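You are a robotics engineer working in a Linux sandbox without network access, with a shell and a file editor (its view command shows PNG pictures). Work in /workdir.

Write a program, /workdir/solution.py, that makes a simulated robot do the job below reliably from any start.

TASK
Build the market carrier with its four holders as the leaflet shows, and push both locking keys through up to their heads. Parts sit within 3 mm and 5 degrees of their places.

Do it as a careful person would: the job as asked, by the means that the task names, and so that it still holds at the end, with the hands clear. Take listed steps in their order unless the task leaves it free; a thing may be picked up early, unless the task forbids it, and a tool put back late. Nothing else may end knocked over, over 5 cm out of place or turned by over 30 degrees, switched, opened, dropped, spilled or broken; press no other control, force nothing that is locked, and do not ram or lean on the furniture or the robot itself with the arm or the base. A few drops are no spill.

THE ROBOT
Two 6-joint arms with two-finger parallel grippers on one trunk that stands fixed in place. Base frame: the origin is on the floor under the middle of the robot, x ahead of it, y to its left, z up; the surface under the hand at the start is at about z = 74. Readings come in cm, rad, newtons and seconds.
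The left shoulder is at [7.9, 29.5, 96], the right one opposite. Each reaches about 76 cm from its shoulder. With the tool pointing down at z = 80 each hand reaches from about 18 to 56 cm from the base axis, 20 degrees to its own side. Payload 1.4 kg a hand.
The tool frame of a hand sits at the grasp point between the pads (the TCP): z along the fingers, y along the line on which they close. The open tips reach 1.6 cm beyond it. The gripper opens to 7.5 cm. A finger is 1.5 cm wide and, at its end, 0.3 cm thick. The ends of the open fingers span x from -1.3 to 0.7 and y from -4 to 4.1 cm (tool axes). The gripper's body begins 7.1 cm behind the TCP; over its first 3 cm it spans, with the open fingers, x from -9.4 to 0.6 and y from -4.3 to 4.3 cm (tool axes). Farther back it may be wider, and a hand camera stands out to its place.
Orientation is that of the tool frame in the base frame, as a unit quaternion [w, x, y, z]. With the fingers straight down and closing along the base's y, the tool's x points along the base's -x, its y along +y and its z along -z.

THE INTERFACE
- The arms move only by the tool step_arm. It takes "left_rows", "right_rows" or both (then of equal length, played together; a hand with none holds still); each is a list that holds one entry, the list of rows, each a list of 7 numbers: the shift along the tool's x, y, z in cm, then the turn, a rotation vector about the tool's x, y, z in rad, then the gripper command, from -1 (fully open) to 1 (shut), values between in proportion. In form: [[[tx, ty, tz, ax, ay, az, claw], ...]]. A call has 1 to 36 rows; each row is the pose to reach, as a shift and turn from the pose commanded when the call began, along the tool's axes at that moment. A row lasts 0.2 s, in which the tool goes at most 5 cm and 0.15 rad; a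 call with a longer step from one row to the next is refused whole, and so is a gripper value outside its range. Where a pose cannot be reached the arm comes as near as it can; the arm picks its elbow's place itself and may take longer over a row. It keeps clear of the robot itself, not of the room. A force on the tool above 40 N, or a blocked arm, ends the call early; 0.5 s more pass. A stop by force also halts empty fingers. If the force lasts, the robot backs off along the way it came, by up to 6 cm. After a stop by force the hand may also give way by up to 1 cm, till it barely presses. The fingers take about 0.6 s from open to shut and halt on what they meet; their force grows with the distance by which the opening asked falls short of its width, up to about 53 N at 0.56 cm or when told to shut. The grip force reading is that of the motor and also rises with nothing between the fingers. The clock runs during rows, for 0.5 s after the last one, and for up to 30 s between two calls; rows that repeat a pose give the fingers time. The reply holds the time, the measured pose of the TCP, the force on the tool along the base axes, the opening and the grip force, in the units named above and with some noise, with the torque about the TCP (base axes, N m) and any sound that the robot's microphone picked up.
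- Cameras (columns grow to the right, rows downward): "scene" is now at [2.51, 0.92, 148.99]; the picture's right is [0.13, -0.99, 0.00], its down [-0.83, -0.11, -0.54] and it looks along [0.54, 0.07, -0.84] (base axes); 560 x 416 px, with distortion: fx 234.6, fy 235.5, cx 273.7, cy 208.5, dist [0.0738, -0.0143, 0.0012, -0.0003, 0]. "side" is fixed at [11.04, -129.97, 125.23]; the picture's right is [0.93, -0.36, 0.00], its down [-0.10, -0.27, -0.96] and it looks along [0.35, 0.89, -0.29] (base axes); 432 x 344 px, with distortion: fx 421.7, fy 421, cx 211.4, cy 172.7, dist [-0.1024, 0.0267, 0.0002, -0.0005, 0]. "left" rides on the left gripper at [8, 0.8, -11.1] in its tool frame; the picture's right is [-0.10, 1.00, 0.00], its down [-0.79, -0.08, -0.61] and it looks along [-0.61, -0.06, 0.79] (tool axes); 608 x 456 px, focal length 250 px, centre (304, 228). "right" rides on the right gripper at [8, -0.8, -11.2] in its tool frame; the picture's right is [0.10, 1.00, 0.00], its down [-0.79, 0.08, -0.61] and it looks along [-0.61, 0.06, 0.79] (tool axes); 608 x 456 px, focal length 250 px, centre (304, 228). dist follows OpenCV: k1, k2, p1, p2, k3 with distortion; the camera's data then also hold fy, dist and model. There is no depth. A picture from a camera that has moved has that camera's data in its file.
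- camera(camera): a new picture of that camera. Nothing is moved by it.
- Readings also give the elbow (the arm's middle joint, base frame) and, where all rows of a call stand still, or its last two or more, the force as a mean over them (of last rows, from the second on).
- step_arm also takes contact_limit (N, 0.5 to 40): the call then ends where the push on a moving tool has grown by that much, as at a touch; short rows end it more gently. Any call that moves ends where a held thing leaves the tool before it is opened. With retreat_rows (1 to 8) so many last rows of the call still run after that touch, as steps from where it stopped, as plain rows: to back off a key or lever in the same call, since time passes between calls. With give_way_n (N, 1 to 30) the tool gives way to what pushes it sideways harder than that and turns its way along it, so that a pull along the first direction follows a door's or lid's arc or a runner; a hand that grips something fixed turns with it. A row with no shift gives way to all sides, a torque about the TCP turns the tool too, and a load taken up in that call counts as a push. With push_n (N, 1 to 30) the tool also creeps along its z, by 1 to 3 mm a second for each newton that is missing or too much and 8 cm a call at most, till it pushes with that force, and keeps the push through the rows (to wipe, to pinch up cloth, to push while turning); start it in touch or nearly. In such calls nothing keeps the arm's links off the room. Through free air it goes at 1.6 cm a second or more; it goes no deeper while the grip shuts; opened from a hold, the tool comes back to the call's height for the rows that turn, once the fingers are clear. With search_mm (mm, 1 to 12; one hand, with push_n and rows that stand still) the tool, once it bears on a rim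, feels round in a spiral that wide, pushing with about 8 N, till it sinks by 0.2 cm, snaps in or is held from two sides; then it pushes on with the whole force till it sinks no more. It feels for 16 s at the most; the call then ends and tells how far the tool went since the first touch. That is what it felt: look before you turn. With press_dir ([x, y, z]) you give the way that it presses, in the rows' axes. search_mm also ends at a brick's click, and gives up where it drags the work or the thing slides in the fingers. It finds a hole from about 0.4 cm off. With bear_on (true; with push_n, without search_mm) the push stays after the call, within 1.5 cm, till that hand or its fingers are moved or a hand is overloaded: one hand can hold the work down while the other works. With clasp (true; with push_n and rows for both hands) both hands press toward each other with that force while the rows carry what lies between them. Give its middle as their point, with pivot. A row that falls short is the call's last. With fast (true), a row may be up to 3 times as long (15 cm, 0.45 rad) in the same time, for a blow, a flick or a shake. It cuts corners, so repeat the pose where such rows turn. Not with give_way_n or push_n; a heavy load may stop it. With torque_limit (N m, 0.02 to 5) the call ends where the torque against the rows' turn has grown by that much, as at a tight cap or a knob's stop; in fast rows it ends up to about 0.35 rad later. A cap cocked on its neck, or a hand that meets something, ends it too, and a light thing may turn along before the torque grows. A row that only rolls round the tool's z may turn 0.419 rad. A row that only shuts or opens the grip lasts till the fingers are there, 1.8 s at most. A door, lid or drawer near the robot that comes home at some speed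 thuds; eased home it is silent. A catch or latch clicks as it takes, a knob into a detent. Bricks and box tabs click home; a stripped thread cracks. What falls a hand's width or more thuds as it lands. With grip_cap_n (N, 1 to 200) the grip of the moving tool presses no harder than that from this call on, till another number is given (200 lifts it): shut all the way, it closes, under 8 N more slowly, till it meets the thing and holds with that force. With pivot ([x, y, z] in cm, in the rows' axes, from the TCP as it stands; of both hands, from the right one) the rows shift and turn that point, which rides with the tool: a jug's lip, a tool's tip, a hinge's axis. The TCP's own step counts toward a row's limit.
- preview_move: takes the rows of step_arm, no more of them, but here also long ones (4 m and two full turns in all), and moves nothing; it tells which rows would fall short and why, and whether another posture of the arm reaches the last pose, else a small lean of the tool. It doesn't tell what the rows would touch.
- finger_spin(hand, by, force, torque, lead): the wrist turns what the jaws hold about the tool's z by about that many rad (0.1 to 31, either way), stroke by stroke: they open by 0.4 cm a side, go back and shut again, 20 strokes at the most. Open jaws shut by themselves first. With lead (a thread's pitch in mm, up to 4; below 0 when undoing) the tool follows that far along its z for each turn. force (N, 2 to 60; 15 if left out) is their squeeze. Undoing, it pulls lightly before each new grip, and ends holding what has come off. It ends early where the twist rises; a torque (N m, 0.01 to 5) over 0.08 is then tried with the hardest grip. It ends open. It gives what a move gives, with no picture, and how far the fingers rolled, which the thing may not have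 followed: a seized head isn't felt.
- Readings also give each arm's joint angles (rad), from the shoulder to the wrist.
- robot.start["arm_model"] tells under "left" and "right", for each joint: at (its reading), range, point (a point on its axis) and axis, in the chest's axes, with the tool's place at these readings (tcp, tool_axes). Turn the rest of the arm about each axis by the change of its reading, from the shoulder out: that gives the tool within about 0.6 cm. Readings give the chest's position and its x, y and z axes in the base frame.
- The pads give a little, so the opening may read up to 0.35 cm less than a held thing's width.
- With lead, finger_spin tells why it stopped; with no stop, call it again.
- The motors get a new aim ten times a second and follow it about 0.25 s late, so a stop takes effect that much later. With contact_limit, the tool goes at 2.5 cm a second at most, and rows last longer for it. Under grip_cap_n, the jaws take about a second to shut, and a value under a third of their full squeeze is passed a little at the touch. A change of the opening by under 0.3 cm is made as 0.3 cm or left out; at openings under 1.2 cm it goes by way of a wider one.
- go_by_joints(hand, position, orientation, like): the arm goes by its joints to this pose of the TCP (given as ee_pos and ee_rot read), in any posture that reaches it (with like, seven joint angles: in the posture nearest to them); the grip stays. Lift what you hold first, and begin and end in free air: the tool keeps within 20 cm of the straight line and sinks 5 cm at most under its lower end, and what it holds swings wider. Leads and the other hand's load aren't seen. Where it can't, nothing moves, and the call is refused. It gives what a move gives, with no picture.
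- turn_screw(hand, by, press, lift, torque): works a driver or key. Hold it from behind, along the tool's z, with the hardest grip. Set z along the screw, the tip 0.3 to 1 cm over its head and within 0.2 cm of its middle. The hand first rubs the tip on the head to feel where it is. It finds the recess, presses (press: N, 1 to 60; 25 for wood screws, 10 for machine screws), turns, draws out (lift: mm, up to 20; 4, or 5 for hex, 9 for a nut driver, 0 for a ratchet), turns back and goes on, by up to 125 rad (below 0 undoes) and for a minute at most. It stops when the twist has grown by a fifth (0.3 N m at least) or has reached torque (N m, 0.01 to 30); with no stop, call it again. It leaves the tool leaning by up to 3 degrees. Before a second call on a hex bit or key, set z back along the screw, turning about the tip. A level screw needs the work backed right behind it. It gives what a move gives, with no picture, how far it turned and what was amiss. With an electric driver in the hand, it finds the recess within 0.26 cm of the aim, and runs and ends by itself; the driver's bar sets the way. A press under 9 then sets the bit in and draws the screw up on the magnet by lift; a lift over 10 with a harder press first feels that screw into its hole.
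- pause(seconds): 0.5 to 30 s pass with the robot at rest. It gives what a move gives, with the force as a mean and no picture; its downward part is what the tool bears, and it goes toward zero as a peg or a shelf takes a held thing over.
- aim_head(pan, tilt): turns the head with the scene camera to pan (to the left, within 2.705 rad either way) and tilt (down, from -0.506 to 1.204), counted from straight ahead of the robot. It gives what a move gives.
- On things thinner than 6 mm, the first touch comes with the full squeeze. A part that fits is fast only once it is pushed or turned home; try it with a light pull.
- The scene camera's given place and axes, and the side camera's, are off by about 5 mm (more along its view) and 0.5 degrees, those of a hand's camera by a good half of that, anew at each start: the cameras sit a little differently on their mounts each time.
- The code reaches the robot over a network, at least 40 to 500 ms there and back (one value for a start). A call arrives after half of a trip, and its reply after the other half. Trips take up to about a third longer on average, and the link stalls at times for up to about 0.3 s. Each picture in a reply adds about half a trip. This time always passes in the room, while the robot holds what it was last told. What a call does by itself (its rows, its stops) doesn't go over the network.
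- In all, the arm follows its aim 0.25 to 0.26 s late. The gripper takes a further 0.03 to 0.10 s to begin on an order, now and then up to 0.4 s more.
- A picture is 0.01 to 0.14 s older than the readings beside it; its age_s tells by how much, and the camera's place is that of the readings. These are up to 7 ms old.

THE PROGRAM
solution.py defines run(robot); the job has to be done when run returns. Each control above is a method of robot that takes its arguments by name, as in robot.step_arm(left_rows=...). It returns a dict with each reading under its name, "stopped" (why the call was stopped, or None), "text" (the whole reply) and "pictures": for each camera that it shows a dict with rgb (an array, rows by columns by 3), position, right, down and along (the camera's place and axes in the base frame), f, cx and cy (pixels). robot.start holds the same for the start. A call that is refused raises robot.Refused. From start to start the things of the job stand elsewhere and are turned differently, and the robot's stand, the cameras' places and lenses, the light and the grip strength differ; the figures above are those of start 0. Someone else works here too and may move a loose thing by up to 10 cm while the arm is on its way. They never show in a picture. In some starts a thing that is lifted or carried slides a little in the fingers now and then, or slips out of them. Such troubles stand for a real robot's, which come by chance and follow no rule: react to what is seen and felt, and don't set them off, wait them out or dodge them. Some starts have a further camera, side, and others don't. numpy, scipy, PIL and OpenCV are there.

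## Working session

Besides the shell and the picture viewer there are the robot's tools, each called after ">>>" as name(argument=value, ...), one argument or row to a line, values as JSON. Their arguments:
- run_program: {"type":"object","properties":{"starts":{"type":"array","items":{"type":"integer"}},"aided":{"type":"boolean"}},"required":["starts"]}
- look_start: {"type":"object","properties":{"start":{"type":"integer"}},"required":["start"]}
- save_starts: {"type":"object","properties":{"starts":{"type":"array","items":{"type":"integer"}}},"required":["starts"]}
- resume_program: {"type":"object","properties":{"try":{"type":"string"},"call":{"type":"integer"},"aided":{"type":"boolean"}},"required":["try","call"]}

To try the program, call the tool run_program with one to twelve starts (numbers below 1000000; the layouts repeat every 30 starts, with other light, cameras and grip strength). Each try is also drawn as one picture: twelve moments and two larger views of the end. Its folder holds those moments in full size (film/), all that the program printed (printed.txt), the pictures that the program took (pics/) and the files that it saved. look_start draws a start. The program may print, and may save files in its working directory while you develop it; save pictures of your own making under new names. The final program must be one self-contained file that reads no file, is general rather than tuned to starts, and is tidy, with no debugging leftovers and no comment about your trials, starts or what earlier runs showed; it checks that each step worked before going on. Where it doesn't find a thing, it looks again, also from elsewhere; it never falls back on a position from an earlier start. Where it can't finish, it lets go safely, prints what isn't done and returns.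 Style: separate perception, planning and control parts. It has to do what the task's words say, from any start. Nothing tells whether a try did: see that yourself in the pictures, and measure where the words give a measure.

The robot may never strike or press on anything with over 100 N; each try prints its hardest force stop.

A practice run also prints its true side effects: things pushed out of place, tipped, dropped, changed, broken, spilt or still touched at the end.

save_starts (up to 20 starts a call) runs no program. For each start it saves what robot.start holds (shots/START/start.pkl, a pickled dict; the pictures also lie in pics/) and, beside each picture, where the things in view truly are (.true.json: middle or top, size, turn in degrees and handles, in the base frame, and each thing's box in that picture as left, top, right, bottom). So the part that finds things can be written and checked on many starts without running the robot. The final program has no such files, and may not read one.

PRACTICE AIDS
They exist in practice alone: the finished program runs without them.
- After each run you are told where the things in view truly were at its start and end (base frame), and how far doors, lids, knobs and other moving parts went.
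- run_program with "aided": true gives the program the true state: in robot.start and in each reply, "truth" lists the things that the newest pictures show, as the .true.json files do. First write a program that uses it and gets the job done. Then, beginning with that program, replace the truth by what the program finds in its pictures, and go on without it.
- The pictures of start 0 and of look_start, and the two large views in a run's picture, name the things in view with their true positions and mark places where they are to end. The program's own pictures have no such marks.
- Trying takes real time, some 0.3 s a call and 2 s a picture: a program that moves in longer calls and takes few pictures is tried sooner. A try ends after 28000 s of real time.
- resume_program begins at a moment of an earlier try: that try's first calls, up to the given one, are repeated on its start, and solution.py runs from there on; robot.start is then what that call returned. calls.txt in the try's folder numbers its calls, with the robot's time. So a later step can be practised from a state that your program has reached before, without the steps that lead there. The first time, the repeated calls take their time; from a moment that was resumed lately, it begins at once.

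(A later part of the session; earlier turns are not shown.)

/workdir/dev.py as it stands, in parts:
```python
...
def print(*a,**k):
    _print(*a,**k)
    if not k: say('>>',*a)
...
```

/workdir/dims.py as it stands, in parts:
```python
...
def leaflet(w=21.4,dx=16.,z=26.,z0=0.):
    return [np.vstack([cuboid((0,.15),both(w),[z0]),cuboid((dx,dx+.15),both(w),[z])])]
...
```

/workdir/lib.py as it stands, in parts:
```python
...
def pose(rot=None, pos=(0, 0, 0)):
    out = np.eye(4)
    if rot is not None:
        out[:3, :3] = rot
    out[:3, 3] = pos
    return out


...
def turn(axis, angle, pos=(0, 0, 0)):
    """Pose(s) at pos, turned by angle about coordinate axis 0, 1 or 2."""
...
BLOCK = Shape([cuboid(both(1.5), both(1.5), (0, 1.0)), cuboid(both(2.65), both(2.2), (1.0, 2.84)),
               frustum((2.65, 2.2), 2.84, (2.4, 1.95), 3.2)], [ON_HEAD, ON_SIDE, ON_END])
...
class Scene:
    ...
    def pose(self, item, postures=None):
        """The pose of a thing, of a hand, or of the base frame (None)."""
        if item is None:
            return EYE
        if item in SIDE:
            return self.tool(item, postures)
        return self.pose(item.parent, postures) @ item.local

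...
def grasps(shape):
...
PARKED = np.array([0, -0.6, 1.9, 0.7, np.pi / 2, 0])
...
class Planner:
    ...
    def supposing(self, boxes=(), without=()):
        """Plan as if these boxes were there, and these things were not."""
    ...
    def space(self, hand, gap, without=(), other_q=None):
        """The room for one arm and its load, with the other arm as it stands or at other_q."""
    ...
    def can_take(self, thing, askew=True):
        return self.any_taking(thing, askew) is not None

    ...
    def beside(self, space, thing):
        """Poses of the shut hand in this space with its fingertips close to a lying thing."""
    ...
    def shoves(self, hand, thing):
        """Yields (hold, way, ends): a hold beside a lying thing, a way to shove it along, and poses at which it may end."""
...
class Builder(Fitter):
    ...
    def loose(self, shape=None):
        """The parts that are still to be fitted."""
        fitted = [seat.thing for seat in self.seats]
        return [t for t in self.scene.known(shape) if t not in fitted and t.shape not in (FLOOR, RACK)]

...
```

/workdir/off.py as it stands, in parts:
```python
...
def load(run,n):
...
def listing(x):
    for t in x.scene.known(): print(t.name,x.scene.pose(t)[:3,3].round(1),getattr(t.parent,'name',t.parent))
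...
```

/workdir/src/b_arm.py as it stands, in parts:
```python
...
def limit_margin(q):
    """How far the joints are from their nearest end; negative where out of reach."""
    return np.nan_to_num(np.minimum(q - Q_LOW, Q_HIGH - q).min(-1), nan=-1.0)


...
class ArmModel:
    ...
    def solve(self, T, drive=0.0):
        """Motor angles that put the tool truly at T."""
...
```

```bash
cd /workdir && grep -n "^    def \|^def \|^class " src/e2_planner.py src/e1_grasps.py src/e0_collision.py src/d1_scene.py src/d3_stock.py | cut -d: -f1,3 | sed 's#src/##' | cut -c1-170; cat off.py | head -70; cat tr.sh
```

```text
e2_planner.py:class Hold
e2_planner.py:    def tool(self, T)
e2_planner.py:    def chosen(self)
e2_planner.py:def opening(width, play)
e2_planner.py:def stretch(q)
e2_planner.py:def twisted(tools, angle)
e2_planner.py:def shoved(shape, T, point, step, count, readiness)
e2_planner.py:def surroundings(middle)
e2_planner.py:def moved_boxes(T, boxes)
e2_planner.py:def timed(space, path, short=0.0)
e2_planner.py:class Planner
e2_planner.py:    def __init__(self, scene, lenses)
e2_planner.py:    def supposing(self, boxes=(), without=())
e2_planner.py:    def boxes(self, without=())
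e2_planner.py:    def space(self, hand, gap, without=(), other_q=None)
e2_planner.py:    def viewpoints(self, hand, target, side, distance, scatter, strictness=4.0, around=0.0)
e2_planner.py:    def rate(self, hand, thing, poses, play, wanted=None, twist=0.0)
e2_planner.py:    def failures(self, hand, tools)
e2_planner.py:    def retreat(self, hand, thing, T, grasp, gap, twist=0.0, other_q=PARKED)
e2_planner.py:    def taking(self, hand, thing, T, wanted=None, twists=TWISTS[
e2_planner.py:    def any_taking(self, thing, askew=True)
e2_planner.py:    def giving(self, hand, thing, seat, T)
e2_planner.py:    def hold(self, thing, costs, goals)
e2_planner.py:    def widened(self, hold)
e2_planner.py:    def direct(self, thing, T, give)
e2_planner.py:    def can_take(self, thing, askew=True)
e2_planner.py:    def spots(self, thing, rests)
e2_planner.py:    def leaving(self, hand, thing, spot, wanted)
e2_planner.py:    def by_way_of_table(self, thing, give, reserved=(), harmless=lambda
e2_planner.py:    def righting(self, thing)
e2_planner.py:    def nearer(self, hold)
e2_planner.py:    def meetings(self, thing, first, take, give)
e2_planner.py:    def by_way_of_air(self, thing, goal, give)
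e2_planner.py:    def beside(self, space, thing)
e2_planner.py:    def facing(self, thing, tools, step)
e2_planner.py:    def shoves(self, hand, thing)
e2_planner.py:    def hindrance(self, thing, moved, T)
e2_planner.py:    def over_table(self, points)
e2_planner.py:    def resting_place(self, hold)
e2_planner.py:    def landing(self, thing)
e2_planner.py:    def track(self, floor, goal)
e2_planner.py:    def touched_by(self, boxes, things, margin)
e2_planner.py:    def workplaces(self, floor)
e2_planner.py:    def squeeze(self, key, T, gap)
e2_planner.py:    def ranked_ways(self, hold, seat, T)
e2_planner.py:    def lookouts(self, hold, T, others)
e1_grasps.py:def rolled(point, direction, count=24)
e1_grasps.py:def finger_gaps(shape, tools, gap)
e1_grasps.py:def edges_clear(shape, tool, gap)
e1_grasps.py:def pinched(shape, pinches)
e1_grasps.py:def over_shaft(middle, width)
e1_grasps.py:def through_window()
e1_grasps.py:def end_on(point, direction)
e1_grasps.py:def shallow(shape, entries)
e1_grasps.py:class Grasps
e1_grasps.py:    def __init__(self, entries)
e1_grasps.py:def holder_pinches()
e1_grasps.py:def grasps(shape)
e0_collision.py:class Obstacles
e0_collision.py:    def __init__(self, boxes)
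e0_collision.py:    def gaps(self, T, spheres, reach=4.0)
e0_collision.py:def grown(spheres, by)
e0_collision.py:class Space
e0_collision.py:    def __init__(self, model, boxes, robot_boxes, gap, load=None)
e0_collision.py:    def hand_gaps(self, tools, reach=4.0)
e0_collision.py:    def body_gaps(self, links, reach=4.0)
e0_collision.py:    def gaps(self, q, reach=4.0, with_load=True)
e0_collision.py:def between(a, b, step)
e0_collision.py:def find_path(space, start, goal, rng, margin, tries=300)
e0_collision.py:    def clear_part(a, b)
e0_collision.py:    def grow(tree, target, limit)
e0_collision.py:    def branch(tree)
d1_scene.py:def lying(slide, spin)
d1_scene.py:class Thing
d1_scene.py:    def __init__(self, name, shape, slot)
d1_scene.py:    def known(self)
d1_scene.py:class Scene
d1_scene.py:    def __init__(self, seats, postures)
d1_scene.py:    def tool(self, hand, postures=None)
d1_scene.py:    def pads(self, hand)
d1_scene.py:    def pose(self, item, postures=None)
d1_scene.py:    def sensitivity(self, item, postures=None)
d1_scene.py:    def camera(self, picture)
d1_scene.py:    def camera_sensitivity(self, picture)
d1_scene.py:    def known(self, shape=None)
d1_scene.py:    def held(self, hand)
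d1_scene.py:    def robot_screens(self, picture)
d1_scene.py:    def screens(self, picture)
d1_scene.py:    def add(self, name, shape)
d1_scene.py:    def put(self, thing, parent, T, spreads, axes=None)
d1_scene.py:    def stir(self, thing, spreads, axes=None)
d1_scene.py:    def loosen(self, thing, spreads, axes=None)
d1_scene.py:    def mishap(self, thing, hands)
d1_scene.py:    def drift(self, hand)
d1_scene.py:    def moved(self, postures)
d1_scene.py:    def correct(self, change)
d1_scene.py:    def sight(self, picture, thing, screens, motion=EYE)
d1_scene.py:    def weigh(self, picture, thing, screens)
d1_scene.py:    def observe(self, picture, things=None)
d1_scene.py:    def review(self, pictures)
d1_scene.py:    def shifted(sight, fit)
d1_scene.py:    def match(self, sight, thing, unsure)
d3_stock.py:class Stock
d3_stock.py:    def __init__(self, scene)
d3_stock.py:    def missing(self, shape=None)
d3_stock.py:    def reject(self, thing)
d3_stock.py:    def finder(self, pictures)
d3_stock.py:    def find_floor(self, picture)
d3_stock.py:    def find_furniture(self, pictures)
d3_stock.py:    def find_rack(self, finder)
d3_stock.py:    def find_loose(self, finder, shape, anyhow)
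d3_stock.py:    def search(self, pictures, shapes=BY_SIZE, anyhow=True)
d3_stock.py:    def take(self, pictures)
# offline: a Builder from a snapshot
import sys,glob,pickle,importlib,cat
open('/workdir/lib.py','w').write(cat.source())
from lib import *
import lib
np.set_printoptions(suppress=True,linewidth=200,precision=2)
class R:
    class Refused(Exception): pass
    def __init__(s): s.start=pickle.load(open('/workdir/shots/2/start.pkl','rb'))
def load(run,n):
    d=pickle.load(open((glob.glob('/workdir/runs/%s/s%04d.pkl'%(run,n))+glob.glob('/workdir/runs/%s*/s%04d.pkl'%(run,n)))[0],'rb'))
    x=Builder(R()); sc=x.scene; th=lambda i:i if i is None or i in SIDE else sc.things[i]
    for h,a in x.arms.items():
        v=dict(d['arms'][h]); vars(a.friction).update(v.pop('fr')); vars(a).update(v); sc.arms[h].nominal_seat,sc.arms[h].errors=d['models'][h]
    sc.head,sc.covariance,sc.postures=d['head'],d['cov'],x.rig.postures()
    for t,(p,l) in zip(sc.things,d['things']): t.parent,t.local=th(p),l
    x.stock.table,x.stock.leaflet=d['table'],d['leaflet']; sc.furniture=[(LEAFLET,d['leaflet'],.3)]
    x.planner.room=surroundings(d['table'])+moved_boxes(d['leaflet'],LEAFLET.boxes); x.planner.unexplored=[]
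    x.seats=leaflet_seats(np.sign(sc.pose(x.floor)[0,1]))
    for s,(t,short) in zip(x.seats,d['seats']): s.thing,s.short=th(t),short
    return x
def listing(x):
    for t in x.scene.known(): print(t.name,x.scene.pose(t)[:3,3].round(1),getattr(t.parent,'name',t.parent))
import json,os
def pics_of(run):
    d=glob.glob('/workdir/runs/%s*'%run)[0]; L=pickle.load(open(d+'/log.pkl','rb'))
    ns=[int(l.split()[0]) for l in open(d+'/calls.txt') if l.split()[-1]=='camera']
    fs=[f for f in sorted(glob.glob(d+'/pics/*.png'),key=lambda f:int(os.path.basename(f).split('_')[0])) if not os.path.basename(f).startswith('000')]
    for n,f in zip(ns,fs):
        cam=f[:-4].split('_')[-1]; j=f[:-4]+'.json'
        if os.path.exists(j): data=json.load(open(j)); pics_of.last[cam]=data
        else: data=pics_of.last[cam]
        post={h:[(l[3],l[4],l[6]) for l in L if l[1]==h and l[0]<=n][-1] for h in SIDE}
        yield n,(lambda cam=cam,data=data,f=f,post=post:Picture(cam,dict(data,rgb=cv2.imread(f)[:,:,::-1]),post))
pics_of.last={}
def fresh(run,snapn):
    x=load(run,snapn); sc=x.scene
    for t in sc.things: t.local=t.parent=None
    for m in sc.arms.values(): m.errors[:]=0
    sc.head[:]=0; sc.covariance=np.diag(sc.SPREAD**2); sc.furniture=[]; x.stock.table=None
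    return x
def overlay(sc,pic,s=1):
    im=cv2.resize(pic.rgb[:,:,::-1],None,fx=s,fy=s,interpolation=cv2.INTER_CUBIC); im=np.uint8(255*(im/255)**.75); scr=sc.screens(pic)
    for t in sc.known():
        for u in sc.sight(pic,t,scr).traced(EYE)[0]: cv2.circle(im,tuple(np.int32(((u+.5)*s-.5)*16)),14,(0,255,0) if t in pic.fits else (255,0,255),-1,cv2.LINE_AA,4)
    return im
def pics2(run,x,lo=0,hi=10**9):
    """pictures with postures from their own json (and the log, where there is one)"""
    d=glob.glob('/workdir/runs/%s*'%run)[0]; L=pickle.load(open(d+'/log.pkl','rb')) if os.path.exists(d+'/log.pkl') else []
    ns=[int(l.split()[0]) for l in open(d+'/calls.txt') if l.split()[-1]=='camera']
    fs=[f for f in sorted(glob.glob(d+'/pics/*.png'),key=lambda f:int(os.path.basename(f).split('_')[0])) if not os.path.basename(f).startswith('000')]
    last={c:json.load(open(d+'/pics/000_%s.json'%c)) for c in('scene','left','right')}; out=[]
    for n,f in zip(ns,fs):
        cam=f[:-4].split('_')[-1]; j=f[:-4]+'.json'
        if os.path.exists(j): last[cam]=json.load(open(j))
        if not lo<=n<=hi: continue
        post={h:([(PARKED,np.zeros(6),0)]+[(l[3],l[4],l[6]) for l in L if l[1]==h and l[0]<=n])[-1] for h in SIDE}
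        p=Picture(cam,dict(last[cam],rgb=cv2.imread(f)[:,:,::-1].copy()),post); p.n=n
        if cam in SIDE: post[cam]=(joint_angles(SIDE[cam],p.given@inverse(x.scene.arms[cam].nominal_seat)),*post[cam][1:])
        out.append(p)
    return out
#!/bin/sh
# short trace of a run folder
grep -E "REACH|DONE|>>|! |FIND|FOUND|CONFIRM|SURVEY|SLIDE|SQUEEZE|FINAL|SET|RECOVER|PASS|AIM" runs/$1/trace.txt | sed -E 's/ short 0.00.*//; s/ +/ /g; s/\[ /[/g; s/ z \[.*//; s/ gaps .*//; s/seat block/blk/; s/locking key/key/; s/ divider//; s/REACH //; s/ t[0-9]+ / /' | awk '/^ DONE/{printf " ok%s", $NF; next} /^ SET/{printf "%s",$0; next} {printf "\n%s",$0}' | cut -c1-${2:-170}; echo
```

View /workdir/runs/049_start130/film.png

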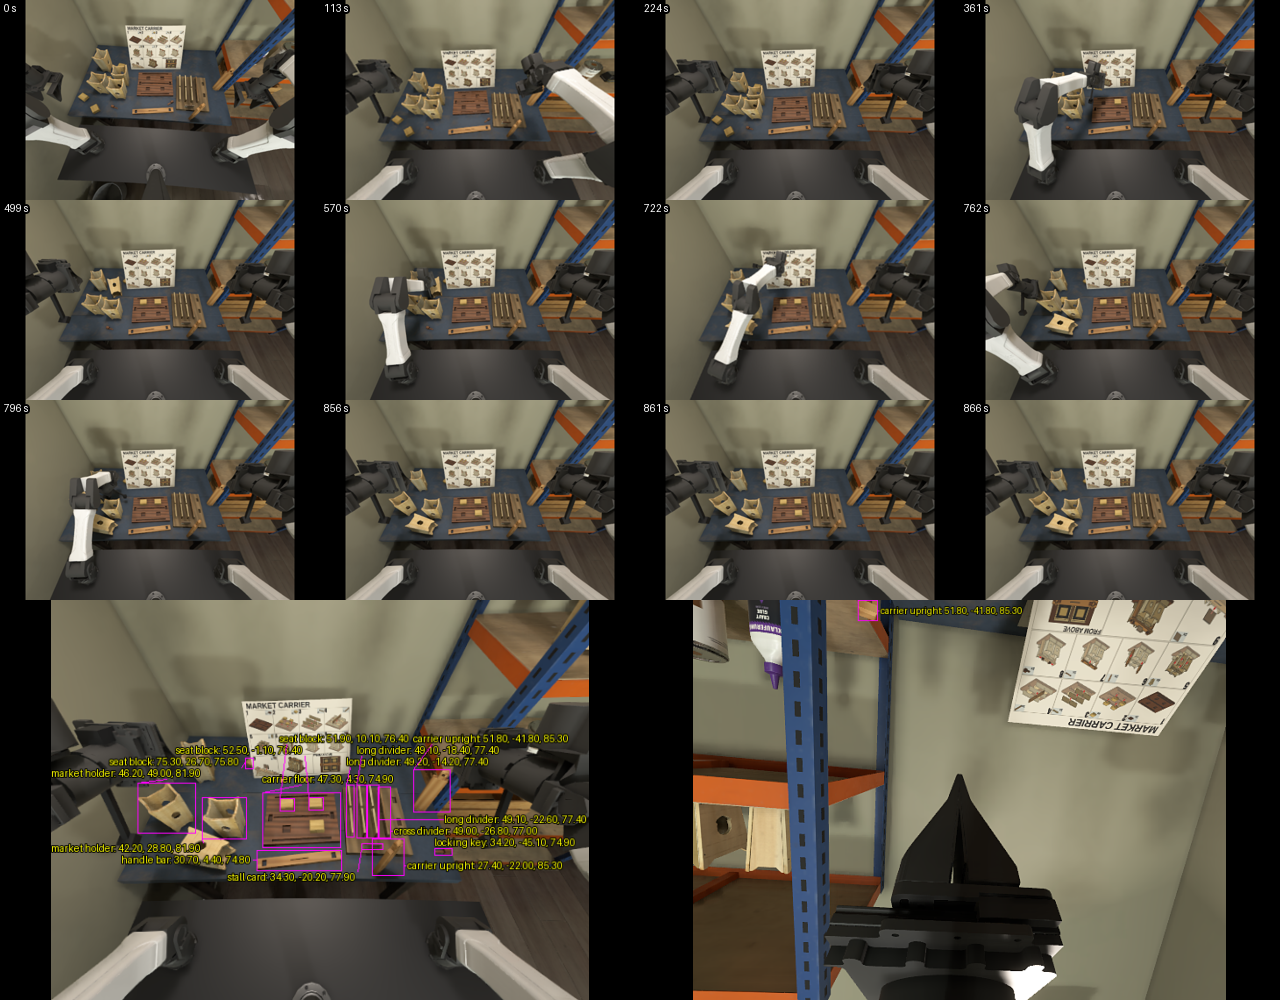

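```bash
cd /workdir && ls runs/049_start130 | grep -E "^o(18|19|2|30|31)[0-9]*\.jpg|^s0" | tr '\n' ' '; sed -n '/#189/,/#320/p' runs/049_start130/trace.txt | cut -c1-220 | head -70
```

```text
s0042.pkl s0069.pkl s0085.pkl s0123.pkl s0150.pkl s0189.pkl s0226.pkl s0246.pkl s0295.pkl s0320.pkl s0348.pkl s0385.pkl s0388.pkl s0389.pkl s0390.pkl s0391.pkl s0392.pkl s0393.pkl s0394.pkl s0395.pkl     o64r 73/83 fl 291/330 #189 [-0.2 0.1 0.1|-0.1 -0.0 -0.0]  
  DONE seat block tries 1 short 0.00 [51.9, 10.1, 76.4] 93.0 0 [74.8, 78.0]
REACH #189 t393 holder [52.3 33.2 87.8] left c0.56 w0.7 [-4.2  0.  13.2] z [ 0.5 -0.  -0.9]
    o65s 55/71 fl 117/141 #192
    o66l 158/187 fl 102/109 #194
    o67s 54/72 fl 117/141 #195
    o68l 142/180 fl 58/63 #197
    o69s 52/70 fl 117/141 #198
    at [0.3 0.6 0.5|-0.0 -0.2 -0.1]
    o70l 144/177 fl 21/24 #203
    held [0.7 -0.1 -0.2|0.1 0.4 -0.1] gap 0.71
  SET [32.2 45.3 74. ] up1
    ! 204 stopped in row 5 (left hand): the held thing left the tool; the commanded pose is now the measured one {'stopped in row 5 (left hand)': 'the held thing left the tool; the commanded pose is now the measured one'
>> Mishap: the left arm was stopped
RECOVER #204
FIND #206 holder [56.5 31.5 74.4]
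    o71s - fl 117/141 !hol #207
  AIM #209 left [ 56.  39. 107.]
    o72l - fl 177/203 !hol !blo #210
    o73l - fl 250/277 !hol !blo #212
    o74l - fl 249/275 !hol !blo #214
    o75l - fl - !hol !blo #216
  CONFIRM? holder [66.2 34.5 77.6] up [0.   1.   0.06]
    o76l 92/106 fl 19/27 !hol #218
    o77l 92/104 fl 64/86 !hol #220
    o78l 144/164 fl 122/141 !hol #222
    o79l 154/180 fl 23/26 #224
  CONFIRMED True
  FOUND [58.7 32.  77.1] up0.1
    o80s 53/67 fl 116/139 !hol #226
REACH #226 t492 holder [66.6 31.8 81.1] left c3.61 w3.1 [-2.6  3.2  8.4] z [ 0.7  0.2 -0.7]
    o81s 53/67 fl 115/139 !hol #227
FIND #227 holder [66.7 45.4 74. ]
    o82s 53/67 fl 116/139 #228
    o83l 123/141 fl 90/106 #230
    o84l 113/138 fl - #232
    o85l 120/159 fl 94/115 #234
    o86l 89/100 fl - #236
  CONFIRM? holder [68.7 46.2 81.9] up [0. 0. 1.]
    o87l 101/124 fl 75/98 #238
    o88l 61/73 fl - #240
    o89l 111/124 fl 95/117 #242
    o90l 66/75 fl - #244
  CONFIRMED True
  FOUND [68.7 46.2 74. ] up1.0
>> Mishap: a thing was not where it had been
RECOVER #244
    o91s 53/67 fl 116/139 #246
REACH #246 t545 holder [64.9 36.8 81. ] left c3.60 w3.1 [-2.6 -3.2  8.4] z [ 0.8  0.3 -0.5]
    o92s 53/67 fl 116/139 #247
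    o93l 36/40 fl - #249
    o94s 35/44 fl 116/139 #250
    o95l 150/201 fl - #252
    o96s 27/34 fl 116/139 #253
    at [-1.8 -0.1 0.3|0.4 -0.6 0.0]
    o97l 198/282 fl - #261
    held [2.0 -1.0 -0.4|0.5 0.7 0.4] gap 2.94
  SET [30.3 27.1 77.1] up0
    o98l 189/282 fl - #264
    o99s - fl 115/137 #265
    o100l 195/286 fl - #267
    o101s - fl 115/137 #268
    lower [30.3 27.1 77.1]
    held [2.0 -1.1 -0.3|0.5 0.6 0.3] gap 2.94
    o102l MISS fl - !hol !key #277
FIND #277 holder [30.3 27.1 77.1]
    o103s - fl 116/139 #278
    o104l - fl 110/122 !blo* !key #280
    o105l - fl 112/126 !blo** #282
    o106l - fl 256/288 !key !blo*** #284
```

```bash
cd /workdir && cat src/e1_grasps.py; sed -n '/def rate/,/def spots/p' src/e2_planner.py
```

```text
# ======================================================================================
# Planning: ways to hold the parts
# ======================================================================================

X_AXIS, Y_AXIS = np.eye(3)[:2]
WINDOW_PINCH = 3.15
FINGER_EDGES = {side: finger.creases(0.3)[0] for side, finger in FINGER_SOLIDS.items()}


def rolled(point, direction, count=24):
    """Tool poses all round a pinch with this point between the pads and this closing direction."""
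    y = unit(direction)
    x = unit(np.cross(y, X_AXIS if abs(y[2]) > 0.9 else UP))
    return pose(np.c_[x, y, np.cross(x, y)], point) @ turn(1, np.arange(count) * 2 * np.pi / count) @ shift(*-PAD_MIDDLE)


def finger_gaps(shape, tools, gap):
    """For each tool pose, how far the fingers and how far the palm stay from the shape."""
    spheres = hand_spheres(gap)[::2]
    gaps = shape.distance(apply(tools, spheres[:, :3]).reshape(-1, 3)).reshape(len(tools), -1) - spheres[:, 3]
    return gaps[:, :-len(PALM) // 2].min(1), gaps[:, -len(PALM) // 2:].min(1)


def edges_clear(shape, tool, gap):
    """Whether also the fingers' sharp edges stay off the shape."""
    return all(shape.distance(apply(tool @ shift(y=side * gap / 2), edges)).min() > 0 for side, edges in FINGER_EDGES.items())


def pinched(shape, pinches):
    """Yields (tool, width, cost) for pinches given as (point between the pads, closing direction, width, cost)."""
    for (point, direction, width, cost), way in itertools.product(pinches, (-1, 1)):
        tools = rolled(point, way * direction)
        fingers, palm = finger_gaps(shape, tools, width + 0.3)
        yield from ((tool, width, cost) for tool in tools[(fingers > 0.05) & (palm > 0.8)] if edges_clear(shape, tool, width + 1))


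@functools.cache
def over_shaft(middle, width):
    """Tool poses in a key's frame that close along it, as low as its shaft can still pass under a finger."""
    shaft, out = Solid([cuboid((0, 6), both(0.4), (0, 0.8)), cuboid(both(9), both(1.7), (-1.6, 0.1))]), []
    for tool in np.vstack([rolled((middle, 0, 1.4), way * X_AXIS) for way in (-1, 1)]):
        raised = turn(2, np.zeros(30), np.outer(np.arange(30) * 0.04, UP)) @ tool
        fingers, palm = finger_gaps(shaft, raised, width)
        clear = (fingers > 0.3) & (palm > 0.8)
        if clear.any() and tool[2, 2] < -0.1:
            out.append(raised[clear.argmax()])
    return np.array(out)


def through_window():
    """Tool poses in a holder's frame with one finger in its window and the other round its corner."""
    for (i, j), way in itertools.product(CORNERS, (-1, 1)):
        tools = rolled((i * 2.6, j * 3.2, 8.4), way * X_AXIS, 72)
        yield from tools[(j * tools[:, 1, 2] < -0.4) & (finger_gaps(HOLDER, tools, WINDOW_PINCH + 1.5)[0] > 0.05)]


def end_on(point, direction):
    """Tool poses that pinch a standing block near one end, as flat as the table allows; they reach the farthest."""
    tools = np.vstack([rolled(point, way * direction, 36) for way in (-1, 1)])
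    return tools[(np.abs(tools[:, 2, 2] + 0.64) < 0.02) & (tools[:, 2, 0] < 0) & (tools[:, :2, 2] @ point[:2] < 0)]


def shallow(shape, entries):
    """Those of the grasps that would reach into the table under the fallen part, drawn up till they don't.

    On a flat part they are also drawn up as far as they still hold, since it may lie tilted.
    """
    out = {}
    for rest, twin, (tool, width, cost) in itertools.product(shape.rests[1:], shape.twins, entries):
        T, top = rest @ twin @ tool, apply(rest, shape.corners)[:, 2].max()
        heights = apply(T, FINGER[:, :3])[:, 2] - FINGER[:, 3]
        tips = heights.min()
        if abs(T[2, 1]) < 0.1 and T[2, 2] < -0.4 and top > 0.6 and FINGER[heights.argmin(), 2] > 0:
            for height in (0.2, top - 0.65)[:1 + (1 < top < 2)]:
                tool = inverse(rest @ twin) @ shift(z=height - tips) @ T
                if height > tips:
                    out.setdefault(tuple(tool.round(2).ravel()), (tool, width, cost + 1 + 3 * height - tips))
    return list(out.values())


class Grasps:
    """Tool poses in a part's frame, with the width that the fingers meet and a cost for each."""

    def __init__(self, entries):
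        self.poses, self.widths, self.costs = map(np.array, zip(*entries))


def holder_pinches():
    """On one wall at its top or bottom edge, or round the foot near one end."""
    out = []
    spots = [(along, 13.2) for along in (-1.8, -0.7, 0, 0.7, 1.8)] + [(-1.8, 13.8), (1.8, 13.8), (0, 2.6)]
    for axis, side, (along, z) in itertools.product((0, 1), (-1, 1), spots):
        point, normal = np.array([along, along, z]), np.array([0, 0, -(0.081, 0.061)[axis]])
        point[axis], normal[axis] = side * (holder_half(z)[axis] - 0.355), side
        out.append((point, normal, 0.71, 0.15 * along ** 2 + min(abs(z - 13.2), 1)))
    return out + [((x, 0, z), Y_AXIS, 2 * holder_half(z)[1], 1 + z / 3) for x in (-2.8, 2.8) for z in (2.5, 4)]


@functools.cache
def grasps(shape):
    entries = list(pinched(shape, {
        FLOOR: [((i * SEAT_U, j * 8.67, 2.0), Y_AXIS, 4.26, 0) for i, j in CORNERS],
        BLOCK: [((0, 0, z), axis, width, cost + 2 * (z - 2.1)) for z in (2.1, 2.45)
                for axis, width, cost in ((Y_AXIS, 4.4, 0), (X_AXIS, 5.3, 0.1))] + [((0, 0, 1.6), UP, 3.2, 1)],
        LONG: [((k * x, 0, z), Y_AXIS, 0.75, 0.1 * x + cost) for k in (-1, 1) for x in (1.6, 3, 5, 7, 9)
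               for z, cost in ((3.7, 0), (1.2, 0.5))] + [((x, 0, 2.4), UP, 4.8, 1) for x in (-7, -3, 3, 7)],
        CROSS: [((x, 0, z), Y_AXIS, 0.74, 0.1 * abs(x) + cost) for x in (-6.5, -4.5, -2.6, 2.6, 4.5, 6.5)
                for z, cost in ((3.0, 0), (1.0, 0.5))] + [((x, 0, 2.0), UP, 4.0, 1) for x in (-7, -3, 3, 7)],
        HOLDER: holder_pinches(),
        UPRIGHT: [((0, y, z), axis, width, 0.05 * abs(z - 13) + cost) for z in (6, 9, 12, 15, 17.8)
                  for y, axis, width, cost in ((0, Y_AXIS, 4.6, 0), (0, X_AXIS, 1.4, 0), (-1.2, X_AXIS, 1.4, 0.1),
                                               (1.2, X_AXIS, 1.4, 0.1))]
                 + [((0, 0, 20.6), Y_AXIS, 2.0, 0.6), ((0, 0, 20.0), X_AXIS, 1.4, 0.6)],
        BAR: [((x, 0, z), Y_AXIS, 3.4, 0.12 * abs(x) + z - 1.1) for x in np.arange(-8, 9, 2) for z in (1.1, 1.35)]
             + [((x, 0, 0.8), UP, 1.6, 1) for x in (-8, -5, 5, 8)],
        KEY: [((x, 0, z), Y_AXIS, 1.6, z - 1.1) for x in (-1.0, -1.4) for z in (1.1, 1.4)]
             + [((-1.0, 0, 0.9), UP, 1.8, 1), ((1.6, 0, 0.4), Y_AXIS, 0.8, 1.5), ((1.6, 0, 0.4), UP, 0.8, 1.5),
                ((0.45, 0, 0.9), X_AXIS, 4.8, 1.5)],
        CARD: [((x, 0, z), Y_AXIS, 0.2, 0.2 * abs(x) + 0.2 * (z - 2.8)) for x in (-1.8, 0, 1.8) for z in (2.8, 3.9)],
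    }[shape]))
    if shape is KEY:
        entries += [(tool, 1.95, 0.3) for tool in over_shaft(-0.975, 1.95)]
    if shape is HOLDER:
        entries += [(tool, WINDOW_PINCH, 3) for tool in through_window()]
    entries += shallow(shape, entries)
    if shape is BLOCK:
        entries += [(tool, width, 3) for k in (-1, 1) for x, y, axis, width in ((1.5, 0, Y_AXIS, 4.4), (0, 1.1, X_AXIS, 5.3))
                    for tool in end_on((k * x, k * y, 2.45), axis)]
    return Grasps(entries)
    def rate(self, hand, thing, poses, play, wanted=None, twist=0.0):
        """The cost of each grasp for taking the thing through these poses, with the fingers opened by play at the first."""
        options = grasps(thing.shape)
        costs = np.full(len(options.costs), np.inf)
        if wanted is not None and not wanted.any():
            return costs
        tools = twisted(np.array(poses)[:, None] @ options.poses, twist)
        tools[:, [] if wanted is None else ~wanted] = np.nan
        q = self.scene.arms[hand].solve(tools)
        margins = limit_margin(q).min(0)
        usable = margins > 0.08
        for width in np.unique(options.widths[usable]):
            chosen = np.flatnonzero(usable & (options.widths == width))
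            gaps = self.space(hand, opening(width, play), [thing], PARKED).gaps(q[0, chosen], 1.5, False)
            shut = self.space(hand, width, [thing], PARKED)
            for row in q[1:]:
                gaps[gaps > 0.12] = np.minimum(gaps[gaps > 0.12], shut.gaps(row[chosen[gaps > 0.12]], 1.5, False))
            chosen, gaps = chosen[gaps > 0.12], gaps[gaps > 0.12]
            costs[chosen] = 0.15 / gaps + 0.12 / margins[chosen] + stretch(q[:, chosen]).max(0)
        return costs + 2 * self.failures(hand, tools).max(0)

    def failures(self, hand, tools):
        """How often the hand has failed at about each of these poses."""
        return sum((np.abs((tools - T) / (0.3, 0.3, 0.3, 3.5)).max((-2, -1)) < 1 for T in self.shunned[hand]), np.zeros(tools.shape[:-2]))

    def retreat(self, hand, thing, T, grasp, gap, twist=0.0, other_q=PARKED):
        """A straight shift that takes the open hand clear of the thing at T, or None."""
        tool, model = T @ grasp, self.scene.arms[hand]
        space, spheres = self.space(hand, gap, [thing], other_q), hand_spheres(gap)
        own = Obstacles(moved_boxes(T, thing.shape.boxes))
        back, up = -tool[:3, 2], unit(UP - tool[:3, 1] * tool[2, 1])
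        tool = twisted(tool, twist)
        for direction in (back, unit(back + up), up):
            shifts = turn(2, np.zeros(20), np.outer(np.arange(1, 21) * 0.5, direction))
            around = space.gaps(model.solve(shifts @ tool), 1.5, False)
            free = np.flatnonzero(np.minimum(own.gaps(shifts @ tool, spheres), around + 0.3) > 1.0)
            if len(free) and around[:free[0]].min(initial=1) > 0.1:
                passing = apply(inverse(T) @ shifts[:free[0] + 1] @ tool, spheres[:, :3])
                if all((thing.shape.distance(points) - spheres[:, 3]).min() > 0.05 for points in passing):
                    return shifts[free[0]]
        return None

    def taking(self, hand, thing, T, wanted=None, twists=TWISTS[:1]):
        """Costs of the grasps (columns) for lifting the thing from T, for each twist and twin (rows).

        With a twist the fingers come askew, and turn the thing into line as they shut.
        """
        return np.array([10 * abs(twist) + self.rate(hand, thing, [T @ twin, shift(z=LIFT) @ T @ twin],
                                                     TAKING_PLAY + 6 * abs(twist), wanted, twist)
                         for twist in twists for twin in thing.shape.twins])

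    def any_taking(self, thing, askew=True):
        """Costs {hand: table} for lifting the thing from where it is, askew only if there is no other way; or None."""
        for twists in (TWISTS[:1], TWISTS)[:1 + askew]:
            costs = {hand: self.taking(hand, thing, self.scene.pose(thing), None, twists) + grasps(thing.shape).costs for hand in SIDE}
            if self.hold(thing, costs, []):
                return costs
        return None

    def giving(self, hand, thing, seat, T):
        """Costs of the grasps for fitting the thing into the seat at T."""
        options = grasps(thing.shape)
        costs = options.costs + self.rate(hand, thing, [T @ seat.last, T @ seat.mouth, T @ seat.approach], LEAVING_PLAY)
        starts = T @ np.array([way[0].pose for way in seat.ways()])[:, None] @ options.poses[costs < np.inf]
        barred = (limit_margin(self.scene.arms[hand].solve(starts)) < 0.08).mean(0)
        costs[costs < np.inf] += np.where(barred < 1, barred, np.inf)
        return costs

    def hold(self, thing, costs, goals):
        """The cheapest of the grasps {hand: costs} that the hand can come to and go from, or None."""
        options, T = grasps(thing.shape), self.scene.pose(thing)
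        ranked = sorted((cost, hand, *index) for hand, table in costs.items()
                        for index, cost in np.ndenumerate(table) if cost < np.inf)
        for cost, hand, row, i in ranked[:25]:
            twist, twin = list(itertools.product(TWISTS, thing.shape.twins))[row]
            grasp, width = options.poses[i], options.widths[i]
            gap = opening(width, TAKING_PLAY + 6 * abs(twist))
            coming = self.retreat(hand, thing, T @ twin, grasp, gap, twist)
            if coming is not None and self.failures(hand, T @ twin @ grasp) < 3 and all(
                    self.retreat(hand, thing, goal, grasp, opening(width, LEAVING_PLAY)) is not None for goal in goals):
                twin = inverse(T) @ twisted(T @ twin @ grasp, twist) @ inverse(grasp)
                return self.widened(Hold(thing, hand, twin, grasp, width, gap, cost, coming))
        return None

    def widened(self, hold):
        """The hold, with the fingers farther apart where they come at a thin edge and have the room."""
        tool = hold.tool(self.scene.pose(hold.thing))
        q = self.scene.arms[hold.hand].solve(blend(tool, hold.coming @ tool, np.linspace(0, 1, 5)))
        rooms = [self.space(hold.hand, hold.gap + more, [hold.thing], PARKED).gaps(q, 1.0, False) for more in (0, 1)]
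        hold.gap += float(hold.width < 1 and (rooms[1] > rooms[0] - 0.05).all())
        return hold

    def direct(self, thing, T, give):
        """A hold that takes the thing from where it is to T by one of the given grasps, or None."""
        here = self.scene.pose(thing)
        return self.hold(thing, {hand: costs + self.taking(hand, thing, here, costs < np.inf)
                                 for hand, costs in give.items()}, [T])

    def can_take(self, thing, askew=True):
        return self.any_taking(thing, askew) is not None

    def spots(self, thing, rests):
```

```bash
cd /workdir && sed -n '/def spots/,/def meetings/p;/def beside/,/def track/p' src/e2_planner.py; sed -n '1,/^class Planner/p' src/e2_planner.py
```

```text
    def spots(self, thing, rests):
        """Poses at which the thing could rest on the table, well clear of all else; many lie square to the robot."""
        count, shape = 8000, thing.shape
        places = np.c_[self.rng.uniform((23, -50), (58, 50), (count, 2)), np.full(count, TABLE_TOP)]
        headings = self.rng.integers(4, size=count) * np.pi / 2 + self.rng.normal(size=count) * self.rng.choice((0.05, 1), count)
        poses = turn(2, headings, places) @ self.rng.choice([rest @ twin for rest in rests for twin in shape.twins], count)
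        table, half = self.room[0]
        corners = (apply(poses, cuboid(*np.c_[shape.low, shape.high])) - table[:3, 3])[..., :2]
        poses[:, :2, 3] += np.maximum(1 - half[:2] - corners.min(1), 0) + np.minimum(half[:2] - 1 - corners.max(1), 0)
        gaps = Obstacles(self.boxes([thing])[1:]).gaps(poses, shape.spheres, 3.0)
        return poses[np.argsort(-gaps, kind="stable")[:(gaps > 1.3).sum()]]

    def leaving(self, hand, thing, spot, wanted):
        """Costs of the wanted grasps for putting the thing down at the spot."""
        return self.rate(hand, thing, [spot, shift(z=LIFT) @ spot], LEAVING_PLAY, wanted)

    def by_way_of_table(self, thing, give, reserved=(), harmless=lambda: True, rests=None):
        """A hold, and a spot from which one of the given grasps can take the thing on; or None.

        The spot lies outside the reserved boxes, and harmless() is true with the thing there.
        """
        take, found = self.any_taking(thing), []
        if take is None:
            return None
        with self.supposing(reserved):
            spots = np.vstack([self.spots(thing, rests or thing.shape.stable)[:800] for _ in range(5)])
        for tried, spot in enumerate(spots):
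            if sum(ready for _, ready, *_ in found) >= 8 or len(found) >= (60 if tried < 800 else 2):
                break
            costs = {hand: table + self.leaving(hand, thing, spot, table.min(0) < np.inf) for hand, table in take.items()}
            if min(table.min() for table in costs.values()) == np.inf:
                continue
            with self.supposing(reserved):
                onward = min((table + self.taking(hand, thing, spot, table < np.inf)).min() for hand, table in give.items())
            onward += 2 * (thing.shape.stable[0][2, 2] - spot[2, 2]) ** 2
            hold = self.hold(thing, costs, [spot]) if onward < np.inf else None
            with self.supposing(moved_boxes(spot, thing.shape.boxes), [thing]):
                if hold and harmless():
                    found.append((hold.cost + 1.5 * onward, onward < 5, hold, spot))
        return min(found, key=lambda item: item[0])[2:] if found else None

    def righting(self, thing):
        """A hold and a spot that turn a fallen thing toward upright, or else lay it ready for that; or None."""
        rests = [rest for rest in thing.shape.stable if rest[2, 2] > self.scene.pose(thing)[2, 2] + 0.5]
        spots, costs = self.spots(thing, rests)[:150] if rests else [], grasps(thing.shape).costs
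        if not len(spots):
            return None
        give = {hand: costs + np.min([self.leaving(hand, thing, spot, None) for spot in spots], 0) for hand in SIDE}
        return self.by_way_of_table(thing, dict.fromkeys(SIDE, costs), rests=rests) or self.by_way_of_table(thing, give)

    def nearer(self, hold):
        """A spot in a clear line from a far holder at which the hand can take it by a wall, or None."""
        thing, hand, options, found = hold.thing, hold.hand, grasps(hold.thing.shape), [(np.inf, None)]
        others, here = Obstacles(self.boxes([thing])[1:]), thing.shape.at_rest(self.scene.pose(thing) @ hold.twin)
        for x, y in itertools.product((-6, -9, -12, -15), (-8, -4, 0, 4, 8)):
            track = np.array([shift(k * x, k * y) @ here for k in np.linspace(1, 0, 8)])
            gaps, gap = others.gaps(track, thing.shape.spheres), opening(hold.width, LEAVING_PLAY)
            if gaps.min() > min(gaps[-1], 1.3) - 0.3 and self.retreat(hand, thing, track[0], hold.grasp, gap) is not None:
                onward = (self.taking(hand, thing, track[0], options.widths < 1) + options.costs).min()
                found.append((self.rate(hand, thing, track, LEAVING_PLAY, hold.chosen).min() + onward + np.hypot(x, y) / 20, track[0]))
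        return min(found, key=lambda item: item[0])[1]

    def meetings(self, thing, first, take, give):
    def beside(self, space, thing):
        """Poses of the shut hand in this space with its fingertips close to a lying thing."""
        shape, T, rng = thing.shape, self.scene.pose(thing), self.rng
        points = rng.uniform(shape.low - 1.5, shape.high + 1.5, (20000, 3))
        points = apply(T, points[np.abs(shape.distance(points) - 1) < 0.5])
        headings = np.arctan2(points[:, 1] - 30 * space.model.side, points[:, 0] - 6) + rng.uniform(-0.6, 0.6, len(points))
        tools = (turn(2, headings, points) @ turn(1, np.pi - rng.uniform(0, 1.1, len(points)))
                 @ turn(2, rng.uniform(-1.7, 1.7, len(points))) @ shift(*-PAD_MIDDLE))
        tools[:, 2, 3] += np.maximum(TABLE_TOP + 0.55 - apply(tools, FINGER[:, :3])[..., 2].min(1), 0)
        tools = tools[limit_margin(space.model.solve(tools)) > 0.1]
        tools = tools[space.gaps(space.model.solve(tools), 1.5) > 0.2]
        return tools[np.abs(finger_gaps(shape, inverse(T) @ tools, 0)[0] - 0.6) < 0.3] if len(tools) else tools

    def facing(self, thing, tools, step):
        """Those of the tools beside a thing that meet it squarely with this step, and too low to tip it."""
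        shape, T = thing.shape, self.scene.pose(thing)
        corners, aside = apply(T, shape.corners), 0.3 * np.cross(step, UP)
        ways = 0 * step, 0.4 * step + aside, 0.4 * step - aside, 0.4 * step + 0.1 * UP, 0.4 * step + 0.6 * UP
        gaps = np.array([finger_gaps(shape, inverse(T) @ shift(*way) @ tools, 0)[0] for way in ways])
        low = apply(tools, PAD_MIDDLE)[:, 2] - corners[:, 2].min() < max(3.5, 0.45 * np.ptp(corners @ step))
        barely, well = (low & (gaps[1:end].max(0) < gaps[0] - 0.2) for end in (4, 5))
        return tools[well if well.sum() >= 10 else barely]

    def shoves(self, hand, thing):
        """Yields (hold, way, ends): a hold beside a lying thing, a way to shove it along, and poses at which it may end."""
        shape, T, space = thing.shape, self.scene.pose(thing), self.space(hand, 0, [thing], PARKED)
        others = Obstacles(self.boxes([t for t in self.scene.known() if thing in (t, t.parent)])[1:])
        close = self.beside(space, thing)
        steps = [apply(turn(2, back + askew), unit(axis * (1, 1, 0)))
                 for axis in T[:3, :3].T if abs(axis[2]) < 0.72 for back in (0, np.pi) for askew in (-0.35, 0, 0.35)]
        for step in steps if len(close) else ():
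            tools = self.facing(thing, close, step)[:40]
            q = space.model.solve(np.array([shift(*k * step) @ tools for k in range(15)]))
            rooms = np.minimum.accumulate([space.gaps(row, 1.5) for row in q])
            for i in np.argsort((rooms < 0.2).sum(0), kind="stable")[:8]:
                tool, coming = tools[i], self.retreat(hand, thing, T, inverse(T) @ tools[i], 0)
                for count in (2, 4, 7, 10, 13) if coming is not None else ():
                    poses = np.array([shoved(shape, T, apply(tool, PAD_MIDDLE) + step, step, count, k) for k in (1, 0.6)])
                    room = min(rooms[count + 1, i], space.gaps(space.model.solve(coming @ shift(*count * step) @ tool))[0])
                    gaps = others.gaps(poses[0], shape.spheres)
                    if room < 0.2 or gaps.min() < min(gaps[0], 0.8) - 0.6 or not self.over_table(apply(poses[:, -1], shape.middle)):
                        break
                    cost = 0.3 / room + 0.12 / limit_margin(q[:count + 2, i]).min() + stretch(q[:count + 2, i]).max()
                    flat = np.array([shape.at_rest(end) for end in poses[:, -1]])
                    ends = np.where(others.gaps(flat, shape.spheres)[:, None, None] > -0.5, flat, poses[:, -1])
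                    yield Hold(thing, hand, EYE, inverse(T) @ tool, 0, 0, cost, coming), (count + 0.5) * step, ends

    def hindrance(self, thing, moved, T):
        """How hard the thing would be to take with the moved one at T. Where there is no way, how hemmed in and far off it is."""
        now, moved.local = moved.local, T
        cost = min(self.taking(hand, thing, thing.local).min() for hand in SIDE)
        points = apply(thing.local, thing.shape.spheres[:, :3])
        gaps = Obstacles(self.boxes([thing])[1:] + TRUNK).gaps(turn(2, np.zeros(len(points)), points), np.zeros((1, 4)))
        moved.local = now
        far = np.abs(np.hypot(points[:, 0] - 6, np.abs(points[:, 1]) - 30) - 35)
        return min(cost, 8) - gaps.mean() / 2 + np.maximum(far - 12, 0).mean() / 5

    def over_table(self, points):
        table, half = self.room[0]
        return (np.abs(points - table[:3, 3]) < half - 4)[..., :2].all()

    def resting_place(self, hold):
        """A spot at which the hand can put down what it holds, if possible so that it can be taken again."""
        thing, hand, slid, found = hold.thing, hold.hand, inverse(hold.grasp @ hold.thing.local), []
        for rests in (thing.shape.stable, thing.shape.rests):
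            for spot in self.spots(thing, rests)[:600]:
                cost, gap = self.leaving(hand, thing, spot @ slid, hold.chosen).min(), opening(hold.width, LEAVING_PLAY)
                if cost < np.inf and self.retreat(hand, thing, spot @ slid, hold.grasp, gap) is not None:
                    found.append((cost + 2 * (spot[2, 2] < 0.9), spot))
                if len(found) >= 12:
                    break
            if found:
                return min(found, key=lambda item: item[0])[1]
        raise Trouble(f"there is no place to put the {thing.name} down")

    def landing(self, thing):
        """About where a thing that has left a hand comes down."""
        fall = np.array([shift(z=-depth) for depth in np.arange(0, 60, 0.5)]) @ self.scene.pose(thing)
        return fall[(Obstacles(self.boxes([thing])).gaps(fall, thing.shape.spheres) < 0).argmax()]

    def track(self, floor, goal):
# ======================================================================================
# Planning: where to look from, how to hold a part, and where to put it by
# ======================================================================================

PARKED = np.array([0, -0.6, 1.9, 0.7, np.pi / 2, 0])
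TAKING_PLAY, LEAVING_PLAY, LIFT = 1.5, 0.9, 3.5
TWISTS = (0.0, -0.2, 0.2, -0.4, 0.4)
WORKPLACES = (45.0, 47.0), (48.0, 49.0), (49.5, 50.5)


@dataclasses.dataclass
class Hold:
    """How a hand takes a thing: the grasp on the thing's twin, the fingers' gap, and the shift that the hand comes from.

    A thing that has slid may be unseen, or held by a place that is narrower by so much.
    """

    thing: Thing
    hand: str
    twin: np.ndarray
    grasp: np.ndarray
    width: float
    gap: float
    cost: float
    coming: np.ndarray
    unseen: bool = False
    narrower: float = 0.0

    def tool(self, T):
        """The tool's pose for the thing at T."""
        return T @ self.twin @ self.grasp

    @property
    def chosen(self):
        """Marks this grasp among those of the thing."""
        return (grasps(self.thing.shape).poses == self.grasp).all((1, 2))


def opening(width, play):
    return float(np.clip(width + play, 1.3, FULL_GAP))


def stretch(q):
    """A cost that grows as the elbow straightens, where the hand is ever harder to place."""
    return 0.08 / (q[..., 2] - 0.24) ** 3


def twisted(tools, angle):
    """Tool poses turned about the plumb line through their pads."""
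    pads = turn(2, np.zeros(tools.shape[:-2]), apply(tools, PAD_MIDDLE))
    return pads @ turn(2, angle) @ inverse(pads) @ tools


def shoved(shape, T, point, step, count, readiness):
    """Poses through which a part that lies at T goes when this point of it is taken so many steps; it turns with that readiness."""
    poses = [T]
    for k in range(count):
        lever = (point + k * step - apply(poses[-1], shape.middle)) * (1, 1, 0)
        spin = readiness * np.cross(lever, step)[2] / (lever @ lever + shape.radius ** 2 / 4)
        poses.append(turn(2, spin, point + (k + 1) * step) @ shift(*-point - k * step) @ poses[-1])
    return np.array(poses)


def surroundings(middle):
    """The table with this middle, and the walls and the shelf that stand just beyond its edges."""
    (near, right), (far, left) = middle - TABLE_HALF, middle + TABLE_HALF
    return [span(near, far, right, left, 60, TABLE_TOP), span(-40, far + 20, left + 1, left + 20, 0, 200),
            span(far + 1, far + 20, right, left, 0, 200), span(middle[0] - 9, far, right - 30, right - 3, 0, 200)]


def moved_boxes(T, boxes):
    return [(T @ box, half) for box, half in boxes]


def timed(space, path, short=0.0):
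    """Postures along the path till so short of its end, one to a row: slow at the ends, at corners and where it is tight."""
    q = np.vstack([path[0]] + [between(a, b, 0.5)[1:] for a, b in zip(path, path[1:])])
    q = q[:max(2, np.flatnonzero(travel(q, q[-1]) >= short).max(initial=0) + 1)]
    along = np.r_[0, np.cumsum(travel(q[:-1], q[1:]))]
    speed = np.interp(along, along[::4], np.clip(0.7 + 1.2 * space.gaps(q[::4]), 1.0, 5.0))
    for corner in path:
        speed[travel(q, corner).argmin()] = 1.5
    speed[[0, -1]] = 1.0
    speed = np.sqrt((speed ** 2 + 2.0 * np.abs(along[:, None] - along)).min(1))
    time = np.r_[0, np.cumsum(np.diff(along) / speed[1:])]
    rows = np.linspace(0, time[-1], int(time[-1]) + 2)[1:]
    return np.transpose([np.interp(rows, time, column) for column in q.T])


class Planner:
```

```bash
cd /workdir && cat > q40.py <<'E'
from off import *
x=load('049_start130',395); listing(x)
p=x.planner; b=x.loose(BLOCK)[0]; T=x.scene.pose(b); print(T, x.stock.table, x.stock.leaflet[:3,3])
o=grasps(BLOCK)
for tw in BLOCK.twins:
    q=x.scene.arms['left'].solve(T@tw@o.poses); m=limit_margin(q); print(np.sort(m)[-5:], o.costs[np.argsort(m)[-5:]])
sp=p.space('left',0,[b],PARKED)
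c=p.beside(sp,b); print(len(c))
print(len(list(p.shoves('left',b))))
# reach map
with p.supposing(without=x.loose()):
  for y in (20,27,35,45):
    row=[]
    for X in range(68,80):
        n=0
        for a in np.arange(0,90,15):
            b.local=turn(2,np.radians(a),(X,y,74.)); n+=p.can_take(b)
        row.append(n)
    print(y,row)
E
python3 q40.py; grep -n "Q_LOW\|Q_HIGH" src/b_arm.py | head; sed -n '/^def limit_margin/,/^$/p' src/b_arm.py
```

```text
carrier floor [47.3  4.4 74. ] None
rack [ 48.8 -26.7  74. ] None
cross divider [ 49.6 -26.2  74.3] rack
long divider [ 49.  -22.4  75. ] rack
long divider [ 49.1 -18.3  75. ] rack
long divider [ 49.2 -14.1  75. ] rack
stall card [ 34.3 -20.   75.5] rack
holder [42.2 29.1 74. ] None
holder [30.2 27.5 79.9] None
holder [46.3 49.4 74. ] None
holder [68.9 46.1 74. ] None
upright [ 51.7 -41.8  74. ] None
upright [ 27.3 -21.8  74. ] None
handle bar [30.7  4.6 74. ] None
seat block [52.  10.2 74.8] carrier floor
seat block [52.5 -1.  74.8] carrier floor
seat block [75.6 26.7 74.3] None
seat block [42.6 -1.5 74.8] carrier floor
locking key [32.  32.5 74. ] None
locking key [ 34.1 -45.4  73.9] None
[[-0.78 -0.62 -0.03 75.61]
 [ 0.61 -0.78  0.14 26.67]
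 [-0.11  0.09  0.99 74.27]
 [ 0.    0.    0.    1.  ]] [59.63  6.66] [68.88  5.01 73.91]
[0.34 0.35 0.37 0.38 0.41] [0.7 1.  1.  1.  1. ]
[0.34 0.35 0.37 0.38 0.41] [0.7 1.  1.  1.  1. ]
31
2
20 [0, 0, 0, 0, 0, 0, 0, 0, 0, 0, 0, 0]
27 [6, 6, 5, 0, 0, 0, 0, 0, 0, 0, 0, 0]
35 [6, 6, 6, 6, 6, 6, 5, 5, 2, 0, 0, 0]
45 [6, 6, 6, 6, 6, 6, 5, 1, 0, 0, 0, 0]
7:Q_LOW = np.array([-2.583, -1.536, 0.40, -1.536, 0.035, -2.059])
8:Q_HIGH = np.array([3.019, 2.059, 3.054, 1.536, 3.107, 2.059])
44:    return np.nan_to_num(np.minimum(q - Q_LOW, Q_HIGH - q).min(-1), nan=-1.0)
102:        twists = joint_twists(self.side, np.clip(np.nan_to_num(q), Q_LOW, Q_HIGH))
def limit_margin(q):
    """How far the joints are from their nearest end; negative where out of reach."""
    return np.nan_to_num(np.minimum(q - Q_LOW, Q_HIGH - q).min(-1), nan=-1.0)
```

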